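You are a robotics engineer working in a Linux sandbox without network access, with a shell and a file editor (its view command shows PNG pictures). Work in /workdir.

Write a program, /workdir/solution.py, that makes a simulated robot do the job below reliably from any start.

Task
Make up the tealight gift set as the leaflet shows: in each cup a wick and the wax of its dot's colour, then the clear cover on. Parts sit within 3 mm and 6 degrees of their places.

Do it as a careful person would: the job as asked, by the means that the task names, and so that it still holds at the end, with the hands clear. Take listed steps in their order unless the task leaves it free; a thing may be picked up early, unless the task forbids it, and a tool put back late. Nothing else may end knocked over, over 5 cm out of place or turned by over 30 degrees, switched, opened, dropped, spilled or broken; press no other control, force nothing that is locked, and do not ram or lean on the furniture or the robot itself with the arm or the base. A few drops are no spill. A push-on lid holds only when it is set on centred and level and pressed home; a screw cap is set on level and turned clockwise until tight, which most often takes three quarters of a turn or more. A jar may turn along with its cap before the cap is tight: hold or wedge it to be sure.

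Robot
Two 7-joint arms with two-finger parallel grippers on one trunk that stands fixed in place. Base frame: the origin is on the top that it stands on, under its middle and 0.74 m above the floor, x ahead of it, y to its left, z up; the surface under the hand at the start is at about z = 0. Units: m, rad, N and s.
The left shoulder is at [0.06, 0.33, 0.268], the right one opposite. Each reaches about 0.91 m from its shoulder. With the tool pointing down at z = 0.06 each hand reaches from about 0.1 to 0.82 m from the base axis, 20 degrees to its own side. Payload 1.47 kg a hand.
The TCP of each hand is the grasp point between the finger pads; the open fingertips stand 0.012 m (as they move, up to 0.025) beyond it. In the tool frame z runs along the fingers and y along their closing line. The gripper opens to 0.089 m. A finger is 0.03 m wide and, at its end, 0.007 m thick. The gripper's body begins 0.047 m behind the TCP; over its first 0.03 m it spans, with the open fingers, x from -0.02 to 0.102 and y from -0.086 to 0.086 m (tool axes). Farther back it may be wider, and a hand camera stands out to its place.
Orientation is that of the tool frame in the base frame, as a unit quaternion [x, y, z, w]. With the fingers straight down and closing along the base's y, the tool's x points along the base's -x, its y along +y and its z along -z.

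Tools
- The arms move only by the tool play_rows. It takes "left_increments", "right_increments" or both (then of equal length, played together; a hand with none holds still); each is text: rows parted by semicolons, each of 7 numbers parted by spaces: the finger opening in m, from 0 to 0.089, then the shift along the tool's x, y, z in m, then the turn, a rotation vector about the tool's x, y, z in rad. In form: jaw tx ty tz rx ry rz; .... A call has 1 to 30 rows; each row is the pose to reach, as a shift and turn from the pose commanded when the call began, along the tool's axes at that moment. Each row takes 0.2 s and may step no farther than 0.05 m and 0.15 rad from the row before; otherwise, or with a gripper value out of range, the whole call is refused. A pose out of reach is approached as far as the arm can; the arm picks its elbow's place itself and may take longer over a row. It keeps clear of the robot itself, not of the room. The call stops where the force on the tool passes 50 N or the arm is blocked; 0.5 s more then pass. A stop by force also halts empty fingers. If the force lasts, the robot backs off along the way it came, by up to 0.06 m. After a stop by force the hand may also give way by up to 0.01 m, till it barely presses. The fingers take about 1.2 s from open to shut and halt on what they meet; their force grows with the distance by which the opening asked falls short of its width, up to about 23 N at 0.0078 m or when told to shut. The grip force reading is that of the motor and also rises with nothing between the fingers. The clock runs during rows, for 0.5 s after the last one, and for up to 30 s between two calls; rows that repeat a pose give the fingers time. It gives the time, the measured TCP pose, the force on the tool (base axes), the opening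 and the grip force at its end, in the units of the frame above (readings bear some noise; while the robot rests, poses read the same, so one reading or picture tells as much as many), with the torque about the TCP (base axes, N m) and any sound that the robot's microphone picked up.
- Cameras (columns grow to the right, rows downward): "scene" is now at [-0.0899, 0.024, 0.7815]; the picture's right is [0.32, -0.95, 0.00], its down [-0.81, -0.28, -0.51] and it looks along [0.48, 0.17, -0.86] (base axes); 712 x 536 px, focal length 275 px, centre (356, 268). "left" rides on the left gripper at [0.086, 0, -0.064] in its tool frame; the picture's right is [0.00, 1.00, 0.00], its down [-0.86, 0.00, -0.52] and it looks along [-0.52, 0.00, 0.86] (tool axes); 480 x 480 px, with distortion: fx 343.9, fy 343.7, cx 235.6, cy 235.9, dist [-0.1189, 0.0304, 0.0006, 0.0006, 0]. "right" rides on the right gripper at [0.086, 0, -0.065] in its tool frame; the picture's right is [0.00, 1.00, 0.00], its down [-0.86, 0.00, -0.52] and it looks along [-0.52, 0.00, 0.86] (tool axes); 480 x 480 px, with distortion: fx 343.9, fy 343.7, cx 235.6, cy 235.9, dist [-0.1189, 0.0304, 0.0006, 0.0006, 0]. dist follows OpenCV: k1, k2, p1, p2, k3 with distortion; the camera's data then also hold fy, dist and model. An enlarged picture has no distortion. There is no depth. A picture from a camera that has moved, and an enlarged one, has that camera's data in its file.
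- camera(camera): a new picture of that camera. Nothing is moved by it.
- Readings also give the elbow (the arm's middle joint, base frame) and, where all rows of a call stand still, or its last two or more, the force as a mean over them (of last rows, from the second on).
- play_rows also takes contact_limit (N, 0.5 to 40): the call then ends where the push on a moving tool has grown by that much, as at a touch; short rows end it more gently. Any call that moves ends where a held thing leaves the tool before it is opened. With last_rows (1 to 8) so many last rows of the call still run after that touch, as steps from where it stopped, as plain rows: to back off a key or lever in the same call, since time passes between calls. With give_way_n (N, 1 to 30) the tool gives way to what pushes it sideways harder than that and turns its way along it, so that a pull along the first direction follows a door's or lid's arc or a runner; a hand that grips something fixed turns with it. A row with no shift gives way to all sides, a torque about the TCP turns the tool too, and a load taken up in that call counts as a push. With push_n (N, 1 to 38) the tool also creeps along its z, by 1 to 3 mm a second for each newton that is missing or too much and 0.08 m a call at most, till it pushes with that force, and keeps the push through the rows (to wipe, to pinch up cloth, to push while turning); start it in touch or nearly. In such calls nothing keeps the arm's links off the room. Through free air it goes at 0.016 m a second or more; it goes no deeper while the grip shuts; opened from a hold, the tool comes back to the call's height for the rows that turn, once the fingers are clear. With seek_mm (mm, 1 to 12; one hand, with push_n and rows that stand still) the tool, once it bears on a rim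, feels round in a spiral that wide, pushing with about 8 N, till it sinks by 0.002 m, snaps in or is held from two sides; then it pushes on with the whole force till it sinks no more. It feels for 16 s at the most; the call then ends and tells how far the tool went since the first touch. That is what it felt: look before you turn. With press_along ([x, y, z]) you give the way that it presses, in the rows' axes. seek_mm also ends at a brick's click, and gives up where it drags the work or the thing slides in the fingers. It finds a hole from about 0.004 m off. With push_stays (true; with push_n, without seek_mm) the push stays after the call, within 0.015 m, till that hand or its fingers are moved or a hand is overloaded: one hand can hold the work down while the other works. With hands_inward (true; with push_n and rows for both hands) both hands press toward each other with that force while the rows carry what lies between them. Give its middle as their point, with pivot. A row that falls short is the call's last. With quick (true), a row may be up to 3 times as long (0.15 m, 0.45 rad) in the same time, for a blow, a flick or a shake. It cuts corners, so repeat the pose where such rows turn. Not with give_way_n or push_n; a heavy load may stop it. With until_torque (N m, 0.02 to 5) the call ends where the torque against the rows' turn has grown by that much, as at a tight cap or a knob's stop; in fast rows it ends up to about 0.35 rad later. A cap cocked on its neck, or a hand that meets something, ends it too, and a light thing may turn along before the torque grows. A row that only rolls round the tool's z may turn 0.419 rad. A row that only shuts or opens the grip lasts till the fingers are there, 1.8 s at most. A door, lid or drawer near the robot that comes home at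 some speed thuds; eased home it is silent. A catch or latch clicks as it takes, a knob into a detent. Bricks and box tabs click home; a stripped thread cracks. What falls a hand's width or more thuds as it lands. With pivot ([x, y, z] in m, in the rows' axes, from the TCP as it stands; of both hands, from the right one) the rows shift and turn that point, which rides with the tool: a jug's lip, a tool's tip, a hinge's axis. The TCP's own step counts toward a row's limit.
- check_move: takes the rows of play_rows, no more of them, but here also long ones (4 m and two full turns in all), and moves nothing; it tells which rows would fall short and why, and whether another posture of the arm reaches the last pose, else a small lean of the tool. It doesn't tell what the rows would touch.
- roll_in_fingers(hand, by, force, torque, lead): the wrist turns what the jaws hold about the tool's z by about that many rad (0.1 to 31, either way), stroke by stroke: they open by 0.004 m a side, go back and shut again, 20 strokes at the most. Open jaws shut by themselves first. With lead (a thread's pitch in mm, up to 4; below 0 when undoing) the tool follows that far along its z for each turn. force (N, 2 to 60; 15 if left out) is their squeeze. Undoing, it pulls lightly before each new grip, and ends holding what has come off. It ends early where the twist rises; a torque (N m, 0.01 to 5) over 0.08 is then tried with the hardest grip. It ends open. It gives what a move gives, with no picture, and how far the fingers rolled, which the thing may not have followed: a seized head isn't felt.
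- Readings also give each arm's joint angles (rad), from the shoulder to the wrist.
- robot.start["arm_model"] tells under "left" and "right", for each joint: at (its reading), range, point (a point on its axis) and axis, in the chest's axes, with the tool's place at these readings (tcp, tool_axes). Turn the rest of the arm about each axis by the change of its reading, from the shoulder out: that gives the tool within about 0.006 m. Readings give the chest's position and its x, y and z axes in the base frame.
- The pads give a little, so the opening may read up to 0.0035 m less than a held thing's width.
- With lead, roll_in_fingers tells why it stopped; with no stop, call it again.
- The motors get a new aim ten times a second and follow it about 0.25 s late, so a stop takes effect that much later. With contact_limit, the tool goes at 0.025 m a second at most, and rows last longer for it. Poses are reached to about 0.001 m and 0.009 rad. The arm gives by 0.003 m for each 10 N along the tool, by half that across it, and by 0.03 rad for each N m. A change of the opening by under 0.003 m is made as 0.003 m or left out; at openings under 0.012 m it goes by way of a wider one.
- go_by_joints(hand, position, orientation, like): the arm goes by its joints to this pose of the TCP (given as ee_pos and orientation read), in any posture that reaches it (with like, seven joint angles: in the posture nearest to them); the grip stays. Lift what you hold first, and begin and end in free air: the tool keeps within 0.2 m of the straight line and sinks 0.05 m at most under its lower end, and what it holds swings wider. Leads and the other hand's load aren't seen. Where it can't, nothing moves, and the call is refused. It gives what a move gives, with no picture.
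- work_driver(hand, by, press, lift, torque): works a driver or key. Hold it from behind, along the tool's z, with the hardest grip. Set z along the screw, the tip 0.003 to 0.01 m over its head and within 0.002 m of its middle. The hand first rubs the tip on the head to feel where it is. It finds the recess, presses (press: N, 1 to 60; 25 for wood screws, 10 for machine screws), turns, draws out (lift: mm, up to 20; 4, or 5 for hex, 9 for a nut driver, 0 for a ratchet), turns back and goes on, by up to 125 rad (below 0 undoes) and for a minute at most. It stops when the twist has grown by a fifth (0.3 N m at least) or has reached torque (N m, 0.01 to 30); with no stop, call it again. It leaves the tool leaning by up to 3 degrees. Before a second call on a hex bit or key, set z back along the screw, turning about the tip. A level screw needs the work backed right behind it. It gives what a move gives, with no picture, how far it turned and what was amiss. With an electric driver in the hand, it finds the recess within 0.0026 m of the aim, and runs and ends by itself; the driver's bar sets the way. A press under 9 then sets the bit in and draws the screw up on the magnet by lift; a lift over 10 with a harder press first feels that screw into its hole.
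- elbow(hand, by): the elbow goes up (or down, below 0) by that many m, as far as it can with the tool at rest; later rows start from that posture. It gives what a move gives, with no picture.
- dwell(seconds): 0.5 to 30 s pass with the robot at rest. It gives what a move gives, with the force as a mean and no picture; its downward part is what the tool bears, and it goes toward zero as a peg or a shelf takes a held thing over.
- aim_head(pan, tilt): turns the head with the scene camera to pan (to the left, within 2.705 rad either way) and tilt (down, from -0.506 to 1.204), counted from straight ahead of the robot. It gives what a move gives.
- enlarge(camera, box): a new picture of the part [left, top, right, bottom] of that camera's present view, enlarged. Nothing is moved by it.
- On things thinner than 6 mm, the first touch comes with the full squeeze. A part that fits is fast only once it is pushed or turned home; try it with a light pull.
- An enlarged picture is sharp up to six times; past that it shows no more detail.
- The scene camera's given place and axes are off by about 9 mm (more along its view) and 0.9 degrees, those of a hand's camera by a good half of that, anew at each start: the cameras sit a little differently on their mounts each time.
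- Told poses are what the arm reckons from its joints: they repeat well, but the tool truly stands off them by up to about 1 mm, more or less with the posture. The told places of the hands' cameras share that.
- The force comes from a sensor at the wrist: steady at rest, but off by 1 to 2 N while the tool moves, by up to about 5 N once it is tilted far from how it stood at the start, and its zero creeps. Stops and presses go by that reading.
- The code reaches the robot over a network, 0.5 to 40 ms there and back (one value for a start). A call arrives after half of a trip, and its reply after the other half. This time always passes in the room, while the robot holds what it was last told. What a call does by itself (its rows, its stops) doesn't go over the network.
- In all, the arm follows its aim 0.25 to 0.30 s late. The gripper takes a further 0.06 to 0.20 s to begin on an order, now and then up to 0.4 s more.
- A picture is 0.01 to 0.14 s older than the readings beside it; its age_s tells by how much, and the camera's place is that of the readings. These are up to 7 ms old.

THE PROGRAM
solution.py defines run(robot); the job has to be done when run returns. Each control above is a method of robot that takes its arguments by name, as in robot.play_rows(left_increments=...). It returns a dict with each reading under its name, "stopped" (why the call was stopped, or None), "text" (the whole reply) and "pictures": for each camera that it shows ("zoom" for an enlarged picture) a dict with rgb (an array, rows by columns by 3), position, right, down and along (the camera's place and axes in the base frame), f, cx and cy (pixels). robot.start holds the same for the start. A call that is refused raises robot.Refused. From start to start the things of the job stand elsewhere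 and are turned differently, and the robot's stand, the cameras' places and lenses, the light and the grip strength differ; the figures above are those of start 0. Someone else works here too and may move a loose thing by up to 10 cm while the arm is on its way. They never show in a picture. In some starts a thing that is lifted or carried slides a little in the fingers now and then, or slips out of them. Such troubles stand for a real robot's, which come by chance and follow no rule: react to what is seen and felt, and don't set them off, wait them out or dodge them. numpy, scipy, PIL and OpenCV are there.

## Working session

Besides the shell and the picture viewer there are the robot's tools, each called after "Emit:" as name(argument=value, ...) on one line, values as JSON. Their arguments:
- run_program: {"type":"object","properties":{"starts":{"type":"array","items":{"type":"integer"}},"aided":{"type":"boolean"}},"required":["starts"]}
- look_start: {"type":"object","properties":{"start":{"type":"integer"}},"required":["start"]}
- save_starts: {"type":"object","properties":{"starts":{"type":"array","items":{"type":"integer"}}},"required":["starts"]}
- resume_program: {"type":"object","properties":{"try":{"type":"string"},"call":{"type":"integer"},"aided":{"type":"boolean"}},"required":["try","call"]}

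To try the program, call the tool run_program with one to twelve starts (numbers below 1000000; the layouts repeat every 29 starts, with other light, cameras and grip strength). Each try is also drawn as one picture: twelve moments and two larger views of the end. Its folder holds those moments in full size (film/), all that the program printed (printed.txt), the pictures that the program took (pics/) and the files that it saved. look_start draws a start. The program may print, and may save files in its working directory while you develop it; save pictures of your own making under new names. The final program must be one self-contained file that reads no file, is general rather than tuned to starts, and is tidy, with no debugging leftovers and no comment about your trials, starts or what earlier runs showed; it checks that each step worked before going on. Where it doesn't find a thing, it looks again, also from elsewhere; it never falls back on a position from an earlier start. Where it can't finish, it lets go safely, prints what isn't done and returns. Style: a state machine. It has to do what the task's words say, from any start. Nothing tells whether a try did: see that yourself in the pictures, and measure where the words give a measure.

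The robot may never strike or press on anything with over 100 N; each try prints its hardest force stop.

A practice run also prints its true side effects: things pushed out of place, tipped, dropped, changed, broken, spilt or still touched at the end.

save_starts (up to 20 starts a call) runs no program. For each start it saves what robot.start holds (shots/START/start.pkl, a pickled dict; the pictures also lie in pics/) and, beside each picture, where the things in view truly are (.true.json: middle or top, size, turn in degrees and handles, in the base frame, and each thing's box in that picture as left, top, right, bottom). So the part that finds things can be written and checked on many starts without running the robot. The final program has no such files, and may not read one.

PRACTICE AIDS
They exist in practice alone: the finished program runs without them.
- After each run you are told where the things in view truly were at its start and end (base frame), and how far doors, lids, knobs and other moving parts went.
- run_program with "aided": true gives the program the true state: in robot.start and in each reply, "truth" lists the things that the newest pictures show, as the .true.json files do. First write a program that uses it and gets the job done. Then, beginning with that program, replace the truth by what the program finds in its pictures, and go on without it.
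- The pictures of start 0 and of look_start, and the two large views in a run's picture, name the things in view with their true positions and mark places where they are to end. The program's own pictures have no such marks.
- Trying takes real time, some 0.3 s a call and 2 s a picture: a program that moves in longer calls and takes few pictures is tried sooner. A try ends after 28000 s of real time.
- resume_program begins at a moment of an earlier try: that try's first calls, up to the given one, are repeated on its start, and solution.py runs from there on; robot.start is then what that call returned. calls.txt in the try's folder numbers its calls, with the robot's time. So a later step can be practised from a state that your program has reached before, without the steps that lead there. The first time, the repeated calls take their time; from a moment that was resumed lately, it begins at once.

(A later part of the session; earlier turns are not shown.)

Emit:
run_program(starts=[8,20,22,13,21,24], aided=true)

```text
start 8: the program ran to its end; ended at 1186 s after 693 calls; force stops 0; side effects: none; picture: runs/010_start8/film.png
truly, at the start (base frame, m): tealight holder middle [0.343, 0.151, 0.012], turned 42.0 degrees; deep metal cup middle [0.292, 0.377, 0.019], turned -84.0 degrees; pressed wax blank middle [0.285, 0.011, 0.021], turned 1.0 degrees; deep metal cup middle [0.377, 0.302, 0.01], turned -93.0 degrees; pressed wax blank middle [0.25, -0.125, 0.021], turned 90.0 degrees; deep metal cup middle [0.279, 0.444, 0.019], turned 92.0 degrees; pressed wax blank middle [0.32, -0.125, 0.021], turned 90.0 degrees; deep metal cup middle [0.369, 0.453, 0.019], turned 85.0 degrees; waxed wick middle [0.441, 0.34, 0.019], turned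 107.0 degrees; pressed wax blank middle [0.315, -0.06, 0.021], turned -143.0 degrees; clear cover middle [0.401, -0.085, 0.032], turned -90.0 degrees; gift set leaflet middle [0.584, 0.196, 0.133], turned -89.0 degrees; wax board middle [0.325, -0.085, 0.005], turned -90.0 degrees; folded teal t-shirt middle [0.379, -0.379, 0.029], turned -89.0 degrees; cup board middle [0.329, 0.454, 0.005], turned -95.0 degrees; folded teal t-shirt middle [0.396, -0.374, 0.009], turned -91.0 degrees
truly, at the end (base frame, m): tealight holder middle [0.343, 0.151, 0.012], turned 42.0 degrees; deep metal cup middle [0.29, 0.377, 0.019], turned -84.0 degrees; waxed wick middle [0.289, 0.537, 0.028], turned 79.0 degrees; pressed wax blank middle [0.285, 0.011, 0.021], turned 1.0 degrees; deep metal cup middle [0.377, 0.302, 0.01], turned -93.0 degrees; pressed wax blank middle [0.25, -0.125, 0.021], turned 90.0 degrees; deep metal cup middle [0.279, 0.444, 0.019], turned 92.0 degrees; waxed wick middle [0.412, 0.576, 0.018], turned 151.0 degrees; pressed wax blank middle [0.32, -0.125, 0.021], turned 90.0 degrees; deep metal cup middle [0.369, 0.454, 0.019], turned 85.0 degrees; waxed wick middle [0.441, 0.34, 0.019], turned 107.0 degrees; pressed wax blank middle [0.315, -0.06, 0.021], turned -143.0 degrees; clear cover middle [0.401, -0.085, 0.032], turned -90.0 degrees; cup board middle [0.329, 0.454, 0.005], turned -95.0 degrees; gift set leaflet middle [0.584, 0.196, 0.133], turned -89.0 degrees
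the cup at the pink dot: the part is not where it was
the cup at the pink dot: the fingers met something
the cup at the pink dot: the fingers met something
the cup at the pink dot: the part is not where it was
the cup at the pink dot: the fingers met something
the cup at the pink dot: the part is not where it was
the cup at the pink dot: the part is not where it was
the cup at the pink dot: the part has been moved
the cup at the pink dot: the part is not where it was
Not done: the cup at the pink dot, the cup at the cream dot, the cup at the purple dot, the cup at the teal dot, the wick at the pink dot, the wick at the cream dot, the wick at the purple dot, the wick at the teal dot, the wax at the pink dot, the wax at the cream dot, the wax at the purple dot, the wax at the teal dot, the cover.
calls 693 real 1278

start 20: the program crashed; ended at 208 s after 132 calls; force stops 0; side effects: none; picture: runs/010_start20/film.png
truly, at the start (base frame, m): tealight holder middle [0.288, 0.164, 0.012], turned -170.0 degrees; deep metal cup middle [0.366, 0.303, 0.01], turned 121.0 degrees; waxed wick middle [0.254, 0.542, 0.028], turned -144.0 degrees; pressed wax blank middle [0.292, 0.023, 0.021], turned 168.0 degrees; deep metal cup middle [0.267, 0.413, 0.019], turned 109.0 degrees; pressed wax blank middle [0.256, -0.121, 0.021], turned 89.0 degrees; deep metal cup middle [0.359, 0.377, 0.019], turned 92.0 degrees; pressed wax blank middle [0.326, -0.121, 0.021], turned 89.0 degrees; deep metal cup middle [0.331, 0.5, 0.019], turned 25.0 degrees; pressed wax blank middle [0.309, -0.05, 0.021], turned 54.0 degrees; clear cover middle [0.407, -0.082, 0.032], turned -91.0 degrees; wax board middle [0.331, -0.081, 0.005], turned -91.0 degrees; gift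 set leaflet middle [0.577, 0.212, 0.133], turned -91.0 degrees; folded teal t-shirt middle [0.379, -0.379, 0.029], turned -89.0 degrees; folded teal t-shirt middle [0.396, -0.374, 0.009], turned -91.0 degrees; cup board middle [0.317, 0.448, 0.005], turned -88.0 degrees
truly, at the end (base frame, m): tealight holder middle [0.288, 0.164, 0.012], turned -170.0 degrees; deep metal cup middle [0.366, 0.303, 0.01], turned 121.0 degrees; waxed wick middle [0.254, 0.542, 0.028], turned -144.0 degrees; pressed wax blank middle [0.292, 0.023, 0.021], turned 168.0 degrees; waxed wick middle [0.205, 0.55, 0.028], turned 149.0 degrees; pressed wax blank middle [0.256, -0.121, 0.021], turned 89.0 degrees; deep metal cup middle [0.359, 0.377, 0.019], turned 92.0 degrees; waxed wick middle [0.309, 0.554, 0.028], turned 74.0 degrees; pressed wax blank middle [0.326, -0.121, 0.021], turned 89.0 degrees; deep metal cup middle [0.331, 0.5, 0.019], turned 25.0 degrees; pressed wax blank middle [0.309, -0.05, 0.021], turned 54.0 degrees; clear cover middle [0.407, -0.082, 0.032], turned -91.0 degrees; teal t-shirt middle [0.323, 0.734, 0.05], its own corners (two of the hem, then the upper outer ends) [[0.422, 0.691, 0.006], [0.39, 0.71, 0.005], [0.42, 0.774, 0.035], [0.42, 0.759, 0.008]], the middle of its top edge [0.264, 0.756, 0.082], 12% lying open; washing basket middle [0.32, 0.74, 0.043], turned -90.0 degrees; cup board middle [0.317, 0.448, 0.005], turned -88.0 degrees
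^^^^^^^^^^^^^^^
  File "solution.py", line 407, in track_holder
    return fit_edges(views, curves, pose, (reach, 0.0012, 0.0006, 0.0005), lambda x: x[3:] * 300)
  File "solution.py", line 328, in fit_edges
    x = least_squares(residuals, x, loss="cauchy", f_scale=max(0.15, 250 * reach), x_scale=1e-3, max_nfev=6).x
        ~~~~~~~~~~~~~^^^^^^^^^^^^^^^^^^^^^^^^^^^^^^^^^^^^^^^^^^^^^^^^^^^^^^^^^^^^^^^^^^^^^^^^^^^^^^^^^^^^^^^
    return func(*args, **kwargs)
    vector_fun = VectorFunction(
        fun_wrapped,
    ...<6 lines>...
        workers=workers
    )
    self._update_fun()
    ~~~~~~~~~~~~~~~~^^
    self.f = self.fun_wrapped(xp_copy(self.x))
             ~~~~~~~~~~~~~~~~^^^^^^^^^^^^^^^^^
    return np.atleast_1d(self.fun(x))
                         ~~~~~~~~^^^
    return self.f(x, *self.args, **self.kwargs)
           ~~~~~~^^^^^^^^^^^^^^^^^^^^^^^^^^^^^^
  File "solution.py", line 326, in residuals
    return np.r_[misses(y), (y - x) * 3, prior(y) if prior else []]
                 ~~~~~~^^^
  File "solution.py", line 322, in misses
    return np.concatenate([((view.project(curves(y, view)[0]) - pixels) * across).sum(1)[used] / scale
           ~~~~~~~~~~~~~~^^^^^^^^^^^^^^^^^^^^^^^^^^^^^^^^^^^^^^^^^^^^^^^^^^^^^^^^^^^^^^^^^^^^^^^^^^^^^
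                           for view, (pixels, across, used, _, scale) in zip(views, found)]) * 1000
                           ^^^^^^^^^^^^^^^^^^^^^^^^^^^^^^^^^^^^^^^^^^^^^^^^^^^^^^^^^^^^^^^^^
ValueError: need at least one array to concatenate

start 22: the program ran to its end; ended at 766 s after 533 calls; force stops 0; side effects: none; picture: runs/010_start22/film.png
truly, at the start (base frame, m): tealight holder middle [0.208, 0.141, 0.012], turned 179.0 degrees; deep metal cup middle [0.243, 0.28, 0.017], turned 166.0 degrees; pressed wax blank middle [0.347, 0.02, 0.012], turned 66.0 degrees; deep metal cup middle [0.167, 0.403, 0.019], turned -13.0 degrees; pressed wax blank middle [0.172, -0.003, 0.017], turned 49.0 degrees; deep metal cup middle [0.335, 0.272, 0.015], turned -101.0 degrees; pressed wax blank middle [0.268, -0.098, 0.021], turned -30.0 degrees; deep metal cup middle [0.374, 0.386, 0.019], turned 37.0 degrees; waxed wick middle [0.394, 0.31, 0.019], turned -128.0 degrees; pressed wax blank middle [0.278, 0.004, 0.012], turned -173.0 degrees; clear cover middle [0.351, -0.135, 0.032], turned -90.0 degrees; gift set leaflet middle [0.546, 0.134, 0.133], turned -93.0 degrees; folded teal t-shirt middle [0.329, -0.429, 0.029], turned -89.0 degrees; folded teal t-shirt middle [0.346, -0.424, 0.009], turned -91.0 degrees; cup board middle [0.275, 0.395, 0.005], turned -90.0 degrees; wax board middle [0.275, -0.135, 0.005], turned -90.0 degrees
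truly, at the end (base frame, m): tealight holder middle [0.208, 0.141, 0.012], turned 179.0 degrees; deep metal cup middle [0.284, 0.135, 0.026], turned -106.0 degrees; pressed wax blank middle [0.284, 0.136, 0.031], turned -23.0 degrees; deep metal cup middle [0.183, 0.136, 0.026], turned -44.0 degrees; waxed wick middle [0.133, 0.138, 0.038], turned -21.0 degrees; pressed wax blank middle [0.233, 0.136, 0.031], turned -46.0 degrees; deep metal cup middle [0.234, 0.136, 0.026], turned 166.0 degrees; waxed wick middle [0.184, 0.136, 0.038], turned -8.0 degrees; pressed wax blank middle [0.184, 0.136, 0.031], turned -15.0 degrees; deep metal cup middle [0.132, 0.138, 0.026], turned -10.0 degrees; waxed wick middle [0.285, 0.135, 0.038], turned -161.0 degrees; pressed wax blank middle [0.132, 0.137, 0.031], turned -173.0 degrees; clear cover middle [0.212, 0.136, 0.043], turned -1.0 degrees; cup board middle [0.275, 0.395, 0.005], turned -90.0 degrees; gift set leaflet middle [0.546, 0.134, 0.133], turned -93.0 degrees
the wick at the pink dot: the part is not where it was
The gift set is made up.
calls 533 real 930

start 13: the program ran to its end; ended at 1969 s after 1045 calls; force stops 1, the hardest at 56 N; side effects: none; picture: runs/010_start13/film.png
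truly, at the start (base frame, m): tealight holder middle [0.212, 0.187, 0.012], turned 18.0 degrees; deep metal cup middle [0.376, 0.345, 0.019], turned -166.0 degrees; pressed wax blank middle [0.171, 0.048, 0.018], turned -137.0 degrees; deep metal cup middle [0.253, 0.329, 0.016], turned 172.0 degrees; pressed wax blank middle [0.275, -0.107, 0.021], turned -12.0 degrees; deep metal cup middle [0.17, 0.346, 0.019], turned 169.0 degrees; waxed wick middle [0.394, 0.536, 0.019], turned 97.0 degrees; pressed wax blank middle [0.248, 0.048, 0.019], turned -24.0 degrees; deep metal cup middle [0.307, 0.476, 0.019], turned -106.0 degrees; waxed wick middle [0.391, 0.419, 0.019], turned -65.0 degrees; pressed wax blank middle [0.235, -0.035, 0.021], turned 15.0 degrees; clear cover middle [0.35, -0.077, 0.032], turned -88.0 degrees; gift set leaflet middle [0.532, 0.15, 0.133], turned -94.0 degrees; folded teal t-shirt middle [0.329, -0.379, 0.029], turned -89.0 degrees; folded teal t-shirt middle [0.346, -0.374, 0.009], turned -91.0 degrees; cup board middle [0.264, 0.448, 0.005], turned -87.0 degrees
truly, at the end (base frame, m): tealight holder middle [0.211, 0.187, 0.012], turned 17.0 degrees; waxed wick middle [0.26, 0.571, 0.019], turned -178.0 degrees; pressed wax blank middle [0.171, 0.048, 0.018], turned -137.0 degrees; deep metal cup middle [0.234, 0.2, 0.026], turned 95.0 degrees; pressed wax blank middle [0.275, -0.107, 0.021], turned -12.0 degrees; deep metal cup middle [0.185, 0.184, 0.026], turned 167.0 degrees; waxed wick middle [0.394, 0.536, 0.019], turned 97.0 degrees; pressed wax blank middle [0.248, 0.048, 0.019], turned -24.0 degrees; deep metal cup middle [0.136, 0.17, 0.026], turned 164.0 degrees; waxed wick middle [0.391, 0.419, 0.019], turned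 -65.0 degrees; pressed wax blank middle [0.235, -0.035, 0.021], turned 15.0 degrees; clear cover middle [0.35, -0.077, 0.032], turned -88.0 degrees; cup board middle [0.264, 0.448, 0.005], turned -87.0 degrees; gift set leaflet middle [0.532, 0.15, 0.133], turned -94.0 degrees
the cup at the cream dot: it found no way there; nothing moved
the cup at the cream dot: it found no way there; nothing moved
the cup at the cream dot: it found no way there; nothing moved
the cup at the cream dot: it found no way there; nothing moved
the cup at the cream dot: it found no way there; nothing moved
the cup at the cream dot: the move was stopped
the cup at the cream dot: it found no way there; nothing moved
the cup at the cream dot: the move was stopped
the cup at the teal dot: no such part is in sight
the cup at the teal dot: no such part is in sight
the cup at the teal dot: no such part is in sight
the cup at the teal dot: no such part is in sight
the cup at the teal dot: no such part is in sight
the cup at the teal dot: no such part is in sight
the cup at the teal dot: no such part is in sight
the cup at the teal dot: no such part is in sight
the cup at the teal dot: no such part is in sight
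Not done: the cup at the teal dot, the wick at the pink dot, the wick at the cream dot, the wick at the purple dot, the wick at the teal dot, the wax at the pink dot, the wax at the cream dot, the wax at the purple dot, the wax at the teal dot, the cover.
calls 1045 real 2754

start 21: the program ran to its end; ended at 1112 s after 712 calls; force stops 0; side effects: none; picture: runs/010_start21/film.png
truly, at the start (base frame, m): tealight holder middle [0.252, 0.283, 0.012], turned 2.0 degrees; deep metal cup middle [0.362, 0.503, 0.019], turned 147.0 degrees; pressed wax blank middle [0.204, 0.083, 0.021], turned -31.0 degrees; waxed wick middle [0.254, 0.603, 0.028], turned -65.0 degrees; pressed wax blank middle [0.27, -0.054, 0.021], turned 123.0 degrees; waxed wick middle [0.335, 0.609, 0.028], turned -107.0 degrees; pressed wax blank middle [0.21, -0.008, 0.021], turned 81.0 degrees; deep metal cup middle [0.288, 0.497, 0.019], turned 174.0 degrees; waxed wick middle [0.301, 0.611, 0.028], turned 63.0 degrees; pressed wax blank middle [0.327, 0.119, 0.012], turned -34.0 degrees; clear cover middle [0.351, -0.035, 0.032], turned -90.0 degrees; cup board middle [0.272, 0.503, 0.005], turned -89.0 degrees; folded teal t-shirt middle [0.329, -0.329, 0.029], turned -89.0 degrees; folded teal t-shirt middle [0.346, -0.324, 0.009], turned -91.0 degrees; gift set leaflet middle [0.545, 0.165, 0.133], turned -95.0 degrees
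truly, at the end (base frame, m): tealight holder middle [0.251, 0.282, 0.012], turned 1.0 degrees; deep metal cup middle [0.277, 0.288, 0.026], turned -34.0 degrees; waxed wick middle [0.328, 0.288, 0.038], turned 38.0 degrees; pressed wax blank middle [0.176, 0.286, 0.031], turned -62.0 degrees; deep metal cup middle [0.327, 0.288, 0.026], turned 156.0 degrees; waxed wick middle [0.176, 0.286, 0.038], turned -23.0 degrees; pressed wax blank middle [0.226, 0.287, 0.031], turned 137.0 degrees; deep metal cup middle [0.176, 0.286, 0.026], turned -132.0 degrees; pressed wax blank middle [0.277, 0.288, 0.031], turned 154.0 degrees; deep metal cup middle [0.226, 0.287, 0.026], turned 158.0 degrees; waxed wick middle [0.226, 0.287, 0.038], turned 156.0 degrees; pressed wax blank middle [0.327, 0.288, 0.031], turned -125.0 degrees; clear cover middle [0.251, 0.288, 0.039], turned 1.0 degrees; gift set leaflet middle [0.545, 0.165, 0.133], turned -95.0 degrees; cup board middle [0.272, 0.503, 0.005], turned -89.0 degrees
the cup at the cream dot: no such part is in sight
the cup at the purple dot: the move was stopped
the wick at the purple dot: the part doesn't go in
the wax at the purple dot: the part doesn't go in
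the wax at the purple dot: the part doesn't go in
The gift set is made up.
calls 712 real 1410

start 24: the program ran to its end; ended at 1478 s after 891 calls; force stops 2, the hardest at 58 N; side effects: set wick0 is still touched; picture: runs/010_start24/film.png
truly, at the start (base frame, m): tealight holder middle [0.323, 0.299, 0.012], turned -177.0 degrees; deep metal cup middle [0.318, 0.507, 0.019], turned 157.0 degrees; waxed wick middle [0.375, 0.62, 0.004], turned -5.0 degrees; pressed wax blank middle [0.215, 0.115, 0.012], turned 28.0 degrees; deep metal cup middle [0.218, 0.498, 0.019], turned 98.0 degrees; waxed wick middle [0.21, 0.627, 0.018], turned -104.0 degrees; pressed wax blank middle [0.257, -0.087, 0.021], turned -136.0 degrees; deep metal cup middle [0.289, 0.411, 0.019], turned 140.0 degrees; waxed wick middle [0.333, 0.604, 0.019], turned 12.0 degrees; pressed wax blank middle [0.261, 0.007, 0.021], turned 180.0 degrees; deep metal cup middle [0.391, 0.493, 0.019], turned -36.0 degrees; waxed wick middle [0.405, 0.56, 0.028], turned 53.0 degrees; pressed wax blank middle [0.317, 0.072, 0.021], turned 21.0 degrees; clear cover middle [0.401, -0.035, 0.032], turned -90.0 degrees; wax board middle [0.325, -0.035, 0.005], turned -90.0 degrees; teal t-shirt middle [0.323, 0.784, 0.05], its own corners (two of the hem, then the upper outer ends) [[0.422, 0.741, 0.006], [0.39, 0.76, 0.005], [0.42, 0.824, 0.035], [0.42, 0.809, 0.008]], the middle of its top edge [0.264, 0.806, 0.082], 12% lying open
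truly, at the end (base frame, m): tealight holder middle [0.323, 0.299, 0.012], turned -177.0 degrees; deep metal cup middle [0.246, 0.289, 0.026], turned 129.0 degrees; waxed wick middle [0.54, 0.462, 0.409], turned 98.0 degrees; pressed wax blank middle [0.215, 0.115, 0.012], turned 28.0 degrees; deep metal cup middle [0.399, 0.298, 0.026], turned -99.0 degrees; waxed wick middle [0.349, 0.296, 0.038], turned 176.0 degrees; pressed wax blank middle [0.257, -0.087, 0.021], turned -136.0 degrees; deep metal cup middle [0.298, 0.293, 0.026], turned 111.0 degrees; waxed wick middle [0.299, 0.293, 0.038], turned 116.0 degrees; pressed wax blank middle [0.261, 0.007, 0.021], turned 180.0 degrees; deep metal cup middle [0.348, 0.295, 0.026], turned 70.0 degrees; waxed wick middle [0.246, 0.29, 0.038], turned 41.0 degrees; pressed wax blank middle [0.317, 0.072, 0.021], turned 21.0 degrees; clear cover middle [0.401, -0.035, 0.032], turned -90.0 degrees; gift set leaflet middle [0.58, 0.255, 0.133], turned -93.0 degrees
looking round: the holder and its dots don't read clearly
looking round: the holder and its dots don't read clearly
the cup at the teal dot: the fingers missed the part
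the wick at the teal dot: the part doesn't go in
the wick at the cream dot: the move was stopped
the wick at the pink dot: it found no way there; nothing moved
the wick at the pink dot: it found no way there; nothing moved
the wick at the pink dot: it found no way there; nothing moved
the wick at the pink dot: it found no way there; nothing moved
the wick at the pink dot: it found no way there; nothing moved
the wick at the pink dot: it found no way there; nothing moved
the wick at the pink dot: the move was stopped
the wick at the pink dot: it found no way there; nothing moved
the wick at the pink dot: it found no way there; nothing moved
the wick at the pink dot: it found no way there; nothing moved
the wick at the pink dot: it found no way there; nothing moved
Not done: the wick at the pink dot, the wax at the teal dot, the wax at the purple dot, the wax at the cream dot, the wax at the pink dot, the cover.
calls 891 real 1688
```

```bash
cd /workdir; cut -c1-260 runs/010_start22/log.txt | sed -n 1,175p
```

```text
[make_room] None call 0 clock 0 real 0 cpu 1
[survey] None call 4 clock 6 real 8 cpu 1
[calibrate] None call 45 clock 43 real 67 cpu 2
   calibrated [0.2091 0.1375 3.1298] [ 0.0021 -0.0034  0.0042 -0.0029  0.0013 -0.0123] 0.843 [pink, cream, purple, teal] [([0.208, 0.141, 0.012], 179.0)]
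   offset [ 0.0018  0.0001 -0.0014] 
[take_stock] None call 62 clock 71 real 111 cpu 9
      <cover [ 351.5 -133.    32. ] up[0. 0. 1.] t0 s0.83 err[ 0.5  2.  -0. ] t0>
      <pink [348.   21.5  12. ] up[0. 0. 1.] t0 s0.95 err[1.  1.5 0. ] t0>
      <purple [269.4 -97.1  23.4] up[-0.07  0.12  0.99] t8 s0.93 err[1.4 0.9 2.4] t0>
      <teal [279.3   5.4  12. ] up[0. 0. 1.] t0 s0.88 err[1.3 1.4 0. ] t0>
      <cream [173.   -1.7  18.1] up[-0.05  0.39  0.92] t23 s0.80 err[1.  1.3 1.1] t20>
      <cup [374.6 387.3  18.5] up[0. 0. 1.] t0 s1.07 err[ 0.6  1.3 -0.5] t0>
      <cup [168.  403.9  18.5] up[0. 0. 1.] t0 s1.03 err[ 1.   0.9 -0.5] t0>
      <cup [335.9 273.3  15. ] up[ 0.01 -0.29  0.96] t17 s1.00 err[0.9 1.3 0. ] t18>
      <cup [243.5 281.1  17.7] up[ 0.02 -0.45  0.89] t27 s0.96 err[0.5 1.1 0.7] t27>
      <wick [250.4 470.7  28. ] up[0. 0. 1.] t0 s0.79 err[0.4 0.7 0. ] t0>
      <wick [280.1 485.8  28. ] up[0. 0. 1.] t0 s0.78 err[0.1 0.8 0. ] t0>
      <wick [176.4 503.6  28. ] up[0. 0. 1.] t0 s0.68 err[0.4 0.6 0. ] t0>
      <wick [118.7 592.6  14.9] up[ 0.31 -0.84  0.44] t64 s0.64>
[locate] ('cup', 3) call 62 clock 71 real 136 cpu 33
   located <cup [374.9 387.1  18.5] up[0. 0. 1.] t0 s1.06 err[ 0.9  1.1 -0.5] t0> 
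[grasp] ('cup', 3) call 67 clock 100 real 167 cpu 34
   pick [0.3749 0.3871 0.0464] [ 0.  0. -1.] 0.048 <cup [ 0.   0.  27.9] up[ 0.  0. -1.] t180 s1.06> 
   shift [-0.0003  0.0001  0.    ] 0.710 
[carry] ('cup', 3) call 77 clock 116 real 191 cpu 35
   holder [0.2091 0.1379 3.1301 0.0001] 0.966 [([0.208, 0.141, 0.012], 179.0)]
   held <cup [ 0.4  0.  27.6] up[-0. -0. -1.] t180 s1.06> <cup [-1.3 -1.1 25.5] up[-0.01 -0.   -1.  ] t179 s0.79> world <cup [132.4 138.3  89.5] up[-0.  0.  1.] t0 s1.06 err[ 1.4  0.3 -3.5] t1><cup [130.7 139.4  91.6] up[-0.01  0.01  1.  ] t1 s0.79 err[-0.3  1
[insert] ('cup', 3) call 80 clock 118 real 199 cpu 36
   #84 play_rows stop: stopped in row 5 (left hand): the force on the tool changed by as much as was asked; the commanded pose now lies on the row's line [] p [0.1326, 0.1372, 0.0532] F [-0.2, 0.2, -0.1] w 0.04 
   inserted [ 0.0001 -0.0005  0.0035] 
[verify] ('cup', 3) call 87 clock 128 real 217 cpu 36
   verify 0.861 <cup [133.2 137.9  26.4] up[-0.05  0.03  1.  ] t3 s0.34 err[ 1.2  0.9 -2.6] t11> [ 0.0011 -0.0008  0.0008] 0.061 
[locate] ('cup', 2) call 94 clock 138 real 232 cpu 37
   located <cup [167.5 404.   18.5] up[0. 0. 1.] t0 s1.05 err[ 0.5  1.  -0.5] t0> 
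[grasp] ('cup', 2) call 100 clock 153 real 251 cpu 37
   pick [0.1729 0.4072 0.0454] [-0.2559 -0.1478 -0.9553] 0.297 <cup [ 1.9  0.  27.6] up[-0.3   0.   -0.96] t163 s1.05> 
   shift [0.0015 0.     0.    ] 0.684 
[carry] ('cup', 2) call 111 clock 168 real 273 cpu 38
   holder [ 0.2088  0.1376  3.1299 -0.0001] 0.899 [([0.208, 0.141, 0.012], 179.0)]
   held <cup [ 2.1  0.  27.6] up[-0.3  -0.   -0.96] t163 s1.05> <cup [-0.6 -0.8 30. ] up[-0.33 -0.02 -0.94] t161 s0.92> world <cup [183.3 137.7  89. ] up[0. 0. 1.] t0 s1.05 err[2.3 0.7 0. ] t1><cup [179.9 138.6  87.5] up[-0.03  0.02  1.  ] t2 s0.92 err[-1.1  1
[insert] ('cup', 2) call 115 clock 171 real 283 cpu 39
   #119 play_rows stop: stopped in row 6 (left hand): the force on the tool changed by as much as was asked; the commanded pose now lies on the row's line [] p [0.191, 0.1365, 0.0561] F [-0.3, 0.1, -0.3] w 0.04 
   inserted [-0.0006 -0.0001  0.0033] 
[verify] ('cup', 2) call 122 clock 182 real 301 cpu 39
   verify 0.839 <cup [183.9 137.7  26.4] up[ 0.02 -0.02  1.  ] t2 s0.41 err[0.9 1.7 0.4] t0> [0.     0.0001 0.001 ] 0.028 
[locate] ('cup', 1) call 128 clock 188 real 310 cpu 40
   located <cup [336.  272.9  14.8] up[-0.01 -0.28  0.96] t16 s1.06 err[ 1.   0.9 -0.2] t18> 
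[grasp] ('cup', 1) call 132 clock 193 real 322 cpu 41
   pick [0.3356 0.2652 0.0415] [ 0.0143  0.2761 -0.961 ] 0.121 <cup [-0.   0.  27.9] up[-0. -0. -1.] t180 s1.06> 
   shift [ 0.0005 -0.0014  0.    ] 0.774 
[carry] ('cup', 1) call 143 clock 209 real 349 cpu 42
   holder [ 0.2092  0.1374  3.1311 -0.0001] 0.887 [([0.208, 0.141, 0.012], 179.0)]
   held <cup [-0.1  0.  27.9] up[-0. -0. -1.] t180 s1.06> <cup [-4.9  0.8 29.9] up[ 0.02 -0.04 -1.  ] t178 s0.83> world <cup [235.1 137.1  89.5] up[ 0. -0.  1.] t0 s1.06 err[-1.9  0.1  0.5] t3><cup [239.9 137.8  87.4] up[-0.02 -0.04  1.  ] t3 s0.83 err[ 2.9  0
[insert] ('cup', 1) call 147 clock 212 real 358 cpu 43
   #151 play_rows stop: stopped in row 6 (left hand): the force on the tool changed by as much as was asked; the commanded pose now lies on the row's line [] p [0.2338, 0.137, 0.0555] F [0.0, 0.2, -0.4] w 0.0405 
   inserted [ 0.0016 -0.0003  0.0014] 
[verify] ('cup', 1) call 154 clock 223 real 369 cpu 43
   verify 0.798 <cup [234.5 136.5  27.1] up[-0.12  0.03  0.99] t7 s0.39 err[1.5 0.5 1.1] t0> [ 0.001  -0.0007  0.0013] 0.123 
[locate] ('cup', 0) call 160 clock 230 real 377 cpu 44
   located <cup [243.8 280.9  17.4] up[ 0.01 -0.44  0.9 ] t26 s1.03 err[0.8 0.9 0.4] t27> 
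[grasp] ('cup', 0) call 165 clock 236 real 383 cpu 44
   pick [0.244  0.2687 0.0425] [-0.0057  0.4353 -0.9003] 0.222 <cup [-0.  -0.  27.9] up[-0.  0. -1.] t180 s1.03> 
   shift [-0.0001 -0.0003  0.    ] 0.684 
[carry] ('cup', 0) call 176 clock 251 real 399 cpu 46
   holder [ 0.2091  0.1374  3.1296 -0.0002] 0.895 [([0.208, 0.141, 0.012], 179.0)]
   held <cup [-0.3  0.  27.6] up[ 0.  0. -1.] t180 s1.03> <cup [-4.4  1.1 30.1] up[-0.01 -0.01 -1.  ] t179 s0.87> world <cup [285.4 136.2  88.9] up[0. 0. 1.] t0 s1.03 err[-1.6  0.2 -0.1] t1><cup [289.6 137.3  86.5] up[ 0.02 -0.01  1.  ] t1 s0.87 err[ 2.6  1.3 
[insert] ('cup', 0) call 180 clock 258 real 407 cpu 47
   inserted [ 0.0022 -0.0001  0.0011] 
[verify] ('cup', 0) call 187 clock 270 real 417 cpu 47
   verify 0.796 <cup [285.6 136.6  26.2] up[-0.   -0.01  1.  ] t1 s0.37 err[1.6 1.6 0.2] t0> [0.0002 0.0004 0.0003] 0.014 
[locate] ('wick', 3) call 193 clock 276 real 424 cpu 48
   located <wick [250.6 473.1  28. ] up[0. 0. 1.] t0 s0.74 err[0.6 3.1 0. ] t0> 
[grasp] ('wick', 3) call 199 clock 286 real 433 cpu 49
   pick [0.2506 0.4731 0.0606] [ 0.  0. -1.] 0.062 <wick [ 0.   0.  32.6] up[ 0.  0. -1.] t180 s0.74> 
   shift [-0.0001 -0.0021  0.    ] 0.722 
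[carry] ('wick', 3) call 210 clock 306 real 456 cpu 55
   holder [0.2096 0.1372 3.131  0.0001] 0.836 [([0.208, 0.141, 0.012], 179.0)]
   held <wick [ 0.2  0.  32.6] up[-0. -0. -1.] t180 s0.74> <wick [-1.2  0.2 33.7] up[ 0.   -0.01 -1.  ] t180 s0.76> world <wick [132.3 138.5  98.6] up[0. 0. 1.] t0 s0.74 err[ 0.3 -0.5 -0.4] t0><wick [132.  139.9  97.6] up[ 0.01 -0.    1.  ] t1 s0.76 err[ 0.   
[insert] ('wick', 3) call 214 clock 309 real 461 cpu 55
   #218 play_rows stop: stopped in row 5 (left hand): the force on the tool changed by as much as was asked; the commanded pose now lies on the row's line [] p [0.1333, 0.1397, 0.0684] F [-0.6, 0.1, 0.6] w 0.0024 
   inserted [ 0.0001 -0.0002 -0.001 ] 
[verify] ('wick', 3) call 221 clock 320 real 475 cpu 55
   verify 0.823 <wick [134.2 139.8  38.6] up[0.01 0.01 1.  ] t1 s0.63 err[1.2 1.8 0.6] t0> [0.0014 0.001  0.0003] 0.013 
[locate] ('wick', 2) call 227 clock 328 real 484 cpu 56
   located <wick [280.9 485.7  28. ] up[0. 0. 1.] t0 s0.76 err[0.9 0.7 0. ] t0> 
[grasp] ('wick', 2) call 233 clock 337 real 491 cpu 57
   pick [0.2809 0.4857 0.0606] [ 0.  0. -1.] 0.033 <wick [ 0.   0.  32.6] up[ 0.  0. -1.] t180 s0.76> 
   shift [-0.0003  0.0009  0.    ] 0.764 
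[carry] ('wick', 2) call 243 clock 352 real 508 cpu 61
   holder [0.2091 0.1372 3.1299 0.0001] 0.763 [([0.208, 0.141, 0.012], 179.0)]
   held <wick [-0.4  0.  32.8] up[ 0.  0. -1.] t180 s0.76> <wick [-0.1  0.4 32.3] up[-0.03 -0.01 -1.  ] t178 s0.80> world <wick [183.3 137.8  99. ] up[ 0. -0.  1.] t0 s0.76 err[ 0.3  1.8 -0. ] t0><wick [182.9 137.5  99.4] up[0.01 0.03 1.  ] t2 s0.80 err[-0.1  
[insert] ('wick', 2) call 247 clock 356 real 514 cpu 62
   #251 play_rows stop: stopped in row 5 (left hand): the force on the tool changed by as much as was asked; the commanded pose now lies on the row's line [] p [0.1838, 0.1392, 0.0684] F [-0.6, 0.2, -0.1] w 0.0024 
   inserted [ 0.0001  0.0003 -0.0011] 
[verify] ('wick', 2) call 254 clock 366 real 526 cpu 62
   verify 0.782 <wick [184.5 137.8  38.2] up[ 0. -0.  1.] t0 s0.57 err[0.5 0.8 0.2] t0> [ 0.0008 -0.      0.0003] 0.005 
[locate] ('wick', 1) call 260 clock 373 real 533 cpu 63
   located <wick [177.1 504.1  28. ] up[0. 0. 1.] t0 s0.79 err[1.1 1.1 0. ] t0> 
[grasp] ('wick', 1) call 267 clock 385 real 544 cpu 63
   pick [0.1771 0.5041 0.0606] [ 0.  0. -1.] 0.167 <wick [ 0.   0.  32.6] up[ 0.  0. -1.] t180 s0.79> 
   shift [-0.0002  0.0002  0.    ] 0.714 
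[carry] ('wick', 1) call 279 clock 407 real 565 cpu 67
   holder [0.209  0.1373 3.1292 0.0001] 0.791 [([0.208, 0.141, 0.012], 179.0)]
   held <wick [-0.2  0.  32. ] up[ 0.  0. -1.] t180 s0.79> <wick [ 0.7 -0.3 29.7] up[-0.    0.04 -1.  ] t178 s0.88> world <wick [234.2 137.1  99.3] up[ 0. -0.  1.] t0 s0.79 err[ 0.2  1.1 -0.7] t0><wick [234.5 136.2 101.5] up[-0.04  0.    1.  ] t2 s0.88 err[0.5
[insert] ('wick', 1) call 283 clock 410 real 571 cpu 67
   #287 play_rows stop: stopped in row 5 (left hand): the force on the tool changed by as much as was asked; the commanded pose now lies on the row's line [] p [0.2338, 0.1387, 0.0678] F [-0.4, -0.1, 0.0] w 0.0024 
   inserted [-0.0008  0.0001 -0.0009] 
[verify] ('wick', 1) call 290 clock 421 real 581 cpu 67
   verify 0.634 <wick [234.8 137.1  38.7] up[0.01 0.02 1.  ] t1 s0.52 err[0.8 1.1 0.7] t0> [ 0.0003 -0.0003  0.0009] 0.021 
[locate] ('wick', 0) call 296 clock 427 real 589 cpu 68
   located <wick [135.1 587.8   8.2] up[-1.    0.01  0.05] t87 s0.24> 
  !! SETBACK the part is not where it was w 0.0888
[recover] ('wick', 0) call 306 clock 444 real 602 cpu 69
[survey] ('wick', 0) call 308 clock 446 real 604 cpu 69
   holder [0.2091 0.1372 3.1295 0.0004] [0.673, 0.679] [([0.208, 0.141, 0.012], 179.0)]
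[take_stock] ('wick', 0) call 335 clock 475 real 631 cpu 71
   close look <wick [394.3 311.5  19. ] up[0. 0. 1.] t0 s0.50 err[0.3 1.5 0. ] t0> [<wick [394.5 311.2  19. ] up[0. 0. 1.] t0 s0.65 err[0.5 1.2 0. ] t0>, <wick [394.2 311.1  19. ] up[0. 0. 1.] t0 s0.64 err[0.2 1.1 0. ] t0>, <wick [395.2 310.6  19. ] up[0. 0. 1
      <cover [ 351.  -133.5   32. ] up[0. 0. 1.] t0 s0.82 err[0.  1.5 0. ] t0>
      <pink [347.9  21.2  12. ] up[0. 0. 1.] t0 s0.95 err[0.9 1.2 0. ] t0>
      <purple [269.2 -96.8  21. ] up[0. 0. 1.] t0 s0.99 err[1.2 1.2 0. ] t0>
      <teal [279.1   5.3  12. ] up[0. 0. 1.] t0 s0.92 err[1.1 1.3 0. ] t0>
      <cream [172.9  -1.8  16.9] up[-0.05  0.3   0.95] t18 s0.84 err[ 0.9  1.2 -0.1] t20>
      <wick [394.5 311.2  19. ] up[0. 0. 1.] t0 s0.65 err[0.5 1.2 0. ] t0>
[locate] ('wick', 0) call 341 clock 505 real 678 cpu 93
   located <wick [394.4 311.2  19. ] up[0. 0. 1.] t0 s0.71 err[0.4 1.2 0. ] t0> 
[grasp] ('wick', 0) call 346 clock 515 real 687 cpu 94
   pick [0.3944 0.3112 0.0516] [ 0.  0. -1.] 0.031 <wick [ 0.   0.  32.6] up[ 0.  0. -1.] t180 s0.71> 
   shift [0.0002 0.0003 0.    ] 0.678 
[carry] ('wick', 0) call 356 clock 533 real 703 cpu 99
   holder [0.209  0.1371 3.1293 0.0004] 0.900 [([0.208, 0.141, 0.012], 179.0)]
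   held <wick [ 0.1  0.  32.2] up[ 0.  0. -1.] t180 s0.71> <wick [ 1.3  0.5 29.6] up[-0.03 -0.   -1.  ] t178 s0.80> world <wick [285.4 135.7  98.5] up[-0.  0.  1.] t0 s0.71 err[ 0.4  0.7 -0.5] t0><wick [284.5 134.6 101. ] up[0.01 0.03 1.  ] t2 s0.80 err[-0.5 -
[insert] ('wick', 0) call 359 clock 534 real 706 cpu 100
   #363 play_rows stop: stopped in row 5 (left hand): the force on the tool changed by as much as was asked; the commanded pose now lies on the row's line [] p [0.2863, 0.1377, 0.0678] F [-0.5, -0.1, 0.4] w 0.0024 
   inserted [ 0.0003 -0.0002 -0.0014] 
[verify] ('wick', 0) call 366 clock 545 real 715 cpu 100
   verify 0.759 <wick [286.4 135.8  38.6] up[ 0.03 -0.02  1.  ] t2 s0.44 err[0.4 0.8 0.6] t0> [ 0.0005 -0.0003  0.0005] 0.034 
[locate] ('wax', 3) call 372 clock 551 real 721 cpu 101
   located <teal [279.4   5.4  12. ] up[0. 0. 1.] t0 s0.94 err[1.4 1.4 0. ] t0> 
[grasp] ('wax', 3) call 376 clock 556 real 726 cpu 101
   pick [0.2794 0.0054 0.0429] [ 0.  0. -1.] 0.043 <teal [ 0.   0.  30.9] up[ 0.  0. -1.] t180 s0.94> 
   shift [0.0004 0.0002 0.    ] 0.809 
[carry] ('wax', 3) call 387 clock 572 real 740 cpu 103
   holder [0.2091 0.1377 3.1289 0.    ] 0.884 [([0.208, 0.141, 0.012], 179.0)]
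   held <teal [ 0.3  0.  31.3] up[-0. -0. -1.] t180 s0.94> <teal [-0.4 -1.  31. ] up[-0.    0.01 -1.  ] t180 s0.98> world <teal [132.4 138.7  91.8] up[-0. -0.  1.] t0 s0.94 err[ 1.4  0.7 -0.2] t0><teal [131.7 139.7  92.2] up[-0.   -0.01  1.  ] t1 s0.98 err[0.7
[insert] ('wax', 3) call 391 clock 575 real 744 cpu 104
   #395 play_rows stop: stopped in row 16 (left hand): the force on the tool changed by as much as was asked; the commanded pose now lies on the row's lin [] p [0.1311, 0.1379, 0.0602] F [-0.2, -0.4, 0.5] w 0.036 
   inserted [-0.0003 -0.0001 -0.0005] 
[verify] ('wax', 3) call 398 clock 586 real 755 cpu 104
   verify 0.829 <teal [132.  138.6  28.8] up[-0.05  0.    1.  ] t3 s0.36 err[-0.   1.6 -2.2] t0> [-0.0001  0.0001 -0.0019] 0.052 
[locate] ('wax', 2) call 405 clock 595 real 763 cpu 105
   located <purple [269.  -96.9  21. ] up[0. 0. 1.] t0 s1.00 err[1.  1.1 0. ] t0> 
[grasp] ('wax', 2) call 409 clock 600 real 767 cpu 105
   pick [ 0.269  -0.0969  0.0519] [ 0.  0. -1.] 0.042 <purple [ 0.   0.  30.9] up[ 0.  0. -1.] t180 s1.00> 
   shift [0.0002 0.0002 0.    ] 0.825 
[carry] ('wax', 2) call 420 clock 615 real 781 cpu 107
   holder [0.209  0.1374 3.1298 0.0001] 0.846 [([0.208, 0.141, 0.012], 179.0)]
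   held <purple [-0.2  0.  31.5] up[-0. -0. -1.] t180 s1.00> <purple [-0.4 -1.1 31.2] up[ 0.  0. -1.] t180 s0.94> world <purple [183.8 137.7  91.6] up[-0.  0.  1.] t0 s1.00 err[ 0.8 -0.3 -0.4] t0><purple [183.6 138.8  91.9] up[ 0. -0.  1.] t0 s0.94 err[ 0.6  0
[insert] ('wax', 2) call 423 clock 617 real 785 cpu 108
   #427 play_rows stop: stopped in row 16 (left hand): the force on the tool changed by as much as was asked; the commanded pose now lies on the row's lin [] p [0.1832, 0.1364, 0.0605] F [-0.3, -0.5, 0.8] w 0.0349 
   inserted [ 0.001  -0.0004 -0.0005] 
[verify] ('wax', 2) call 430 clock 628 real 796 cpu 108
   verify 0.785 <purple [184.8 137.4  31.1] up[ 0.02 -0.03  1.  ] t2 s0.41 err[0.8 1.4 0.1] t0> [ 0.0009 -0.0003  0.0001] 0.035 
[locate] ('wax', 1) call 436 clock 634 real 802 cpu 109
   located <cream [172.4  -1.2  16.5] up[-0.03  0.28  0.96] t16 s0.91 err[ 0.4  1.8 -0.5] t20> 
[grasp] ('wax', 1) call 441 clock 640 real 808 cpu 109
   pick [0.1713 0.0074 0.0462] [ 0.0325 -0.2768 -0.9604] 0.135 <cream [-0.   0.  30.9] up[-0.  0. -1.] t180 s0.91> 
   shift [0.0002 0.0001 0.    ] 0.571 
[carry] ('wax', 1) call 452 clock 657 real 823 cpu 111
   holder [ 0.2091  0.1377  3.1303 -0.0002] 0.886 [([0.208, 0.141, 0.012], 179.0)]
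   held <cream [-0.2  0.  30.2] up[ 0.  0. -1.] t180 s0.91> <cream [ 0.2  1.  30.2] up[-0.09 -0.03 -1.  ] t175 s0.93> world <cream [234.1 137.4  91.8] up[-0.01  0.    1.  ] t0 s0.91 err[ 1.1  0.4 -0.2] t5><cream [233.7 138.4  91.8] up[ 0.08 -0.03  1.  ] t5 s0.
[insert] ('wax', 1) call 456 clock 661 real 829 cpu 112
   #460 play_rows stop: stopped in row 16 (left hand): the force on the tool changed by as much as was asked; the commanded pose now lies on the row's lin [] p [0.2337, 0.1375, 0.0606] F [-0.3, -0.3, 0.8] w 0.0351 
   inserted [-0.0004  0.0002  0.0009] 
[verify] ('wax', 1) call 463 clock 672 real 839 cpu 112
   verify 0.812 <cream [233.7 137.7  30.6] up[ 0.03 -0.    1.  ] t2 s0.51 err[ 0.7  1.7 -0.4] t0> [-0.0011  0.0005 -0.0005] 0.033 
```

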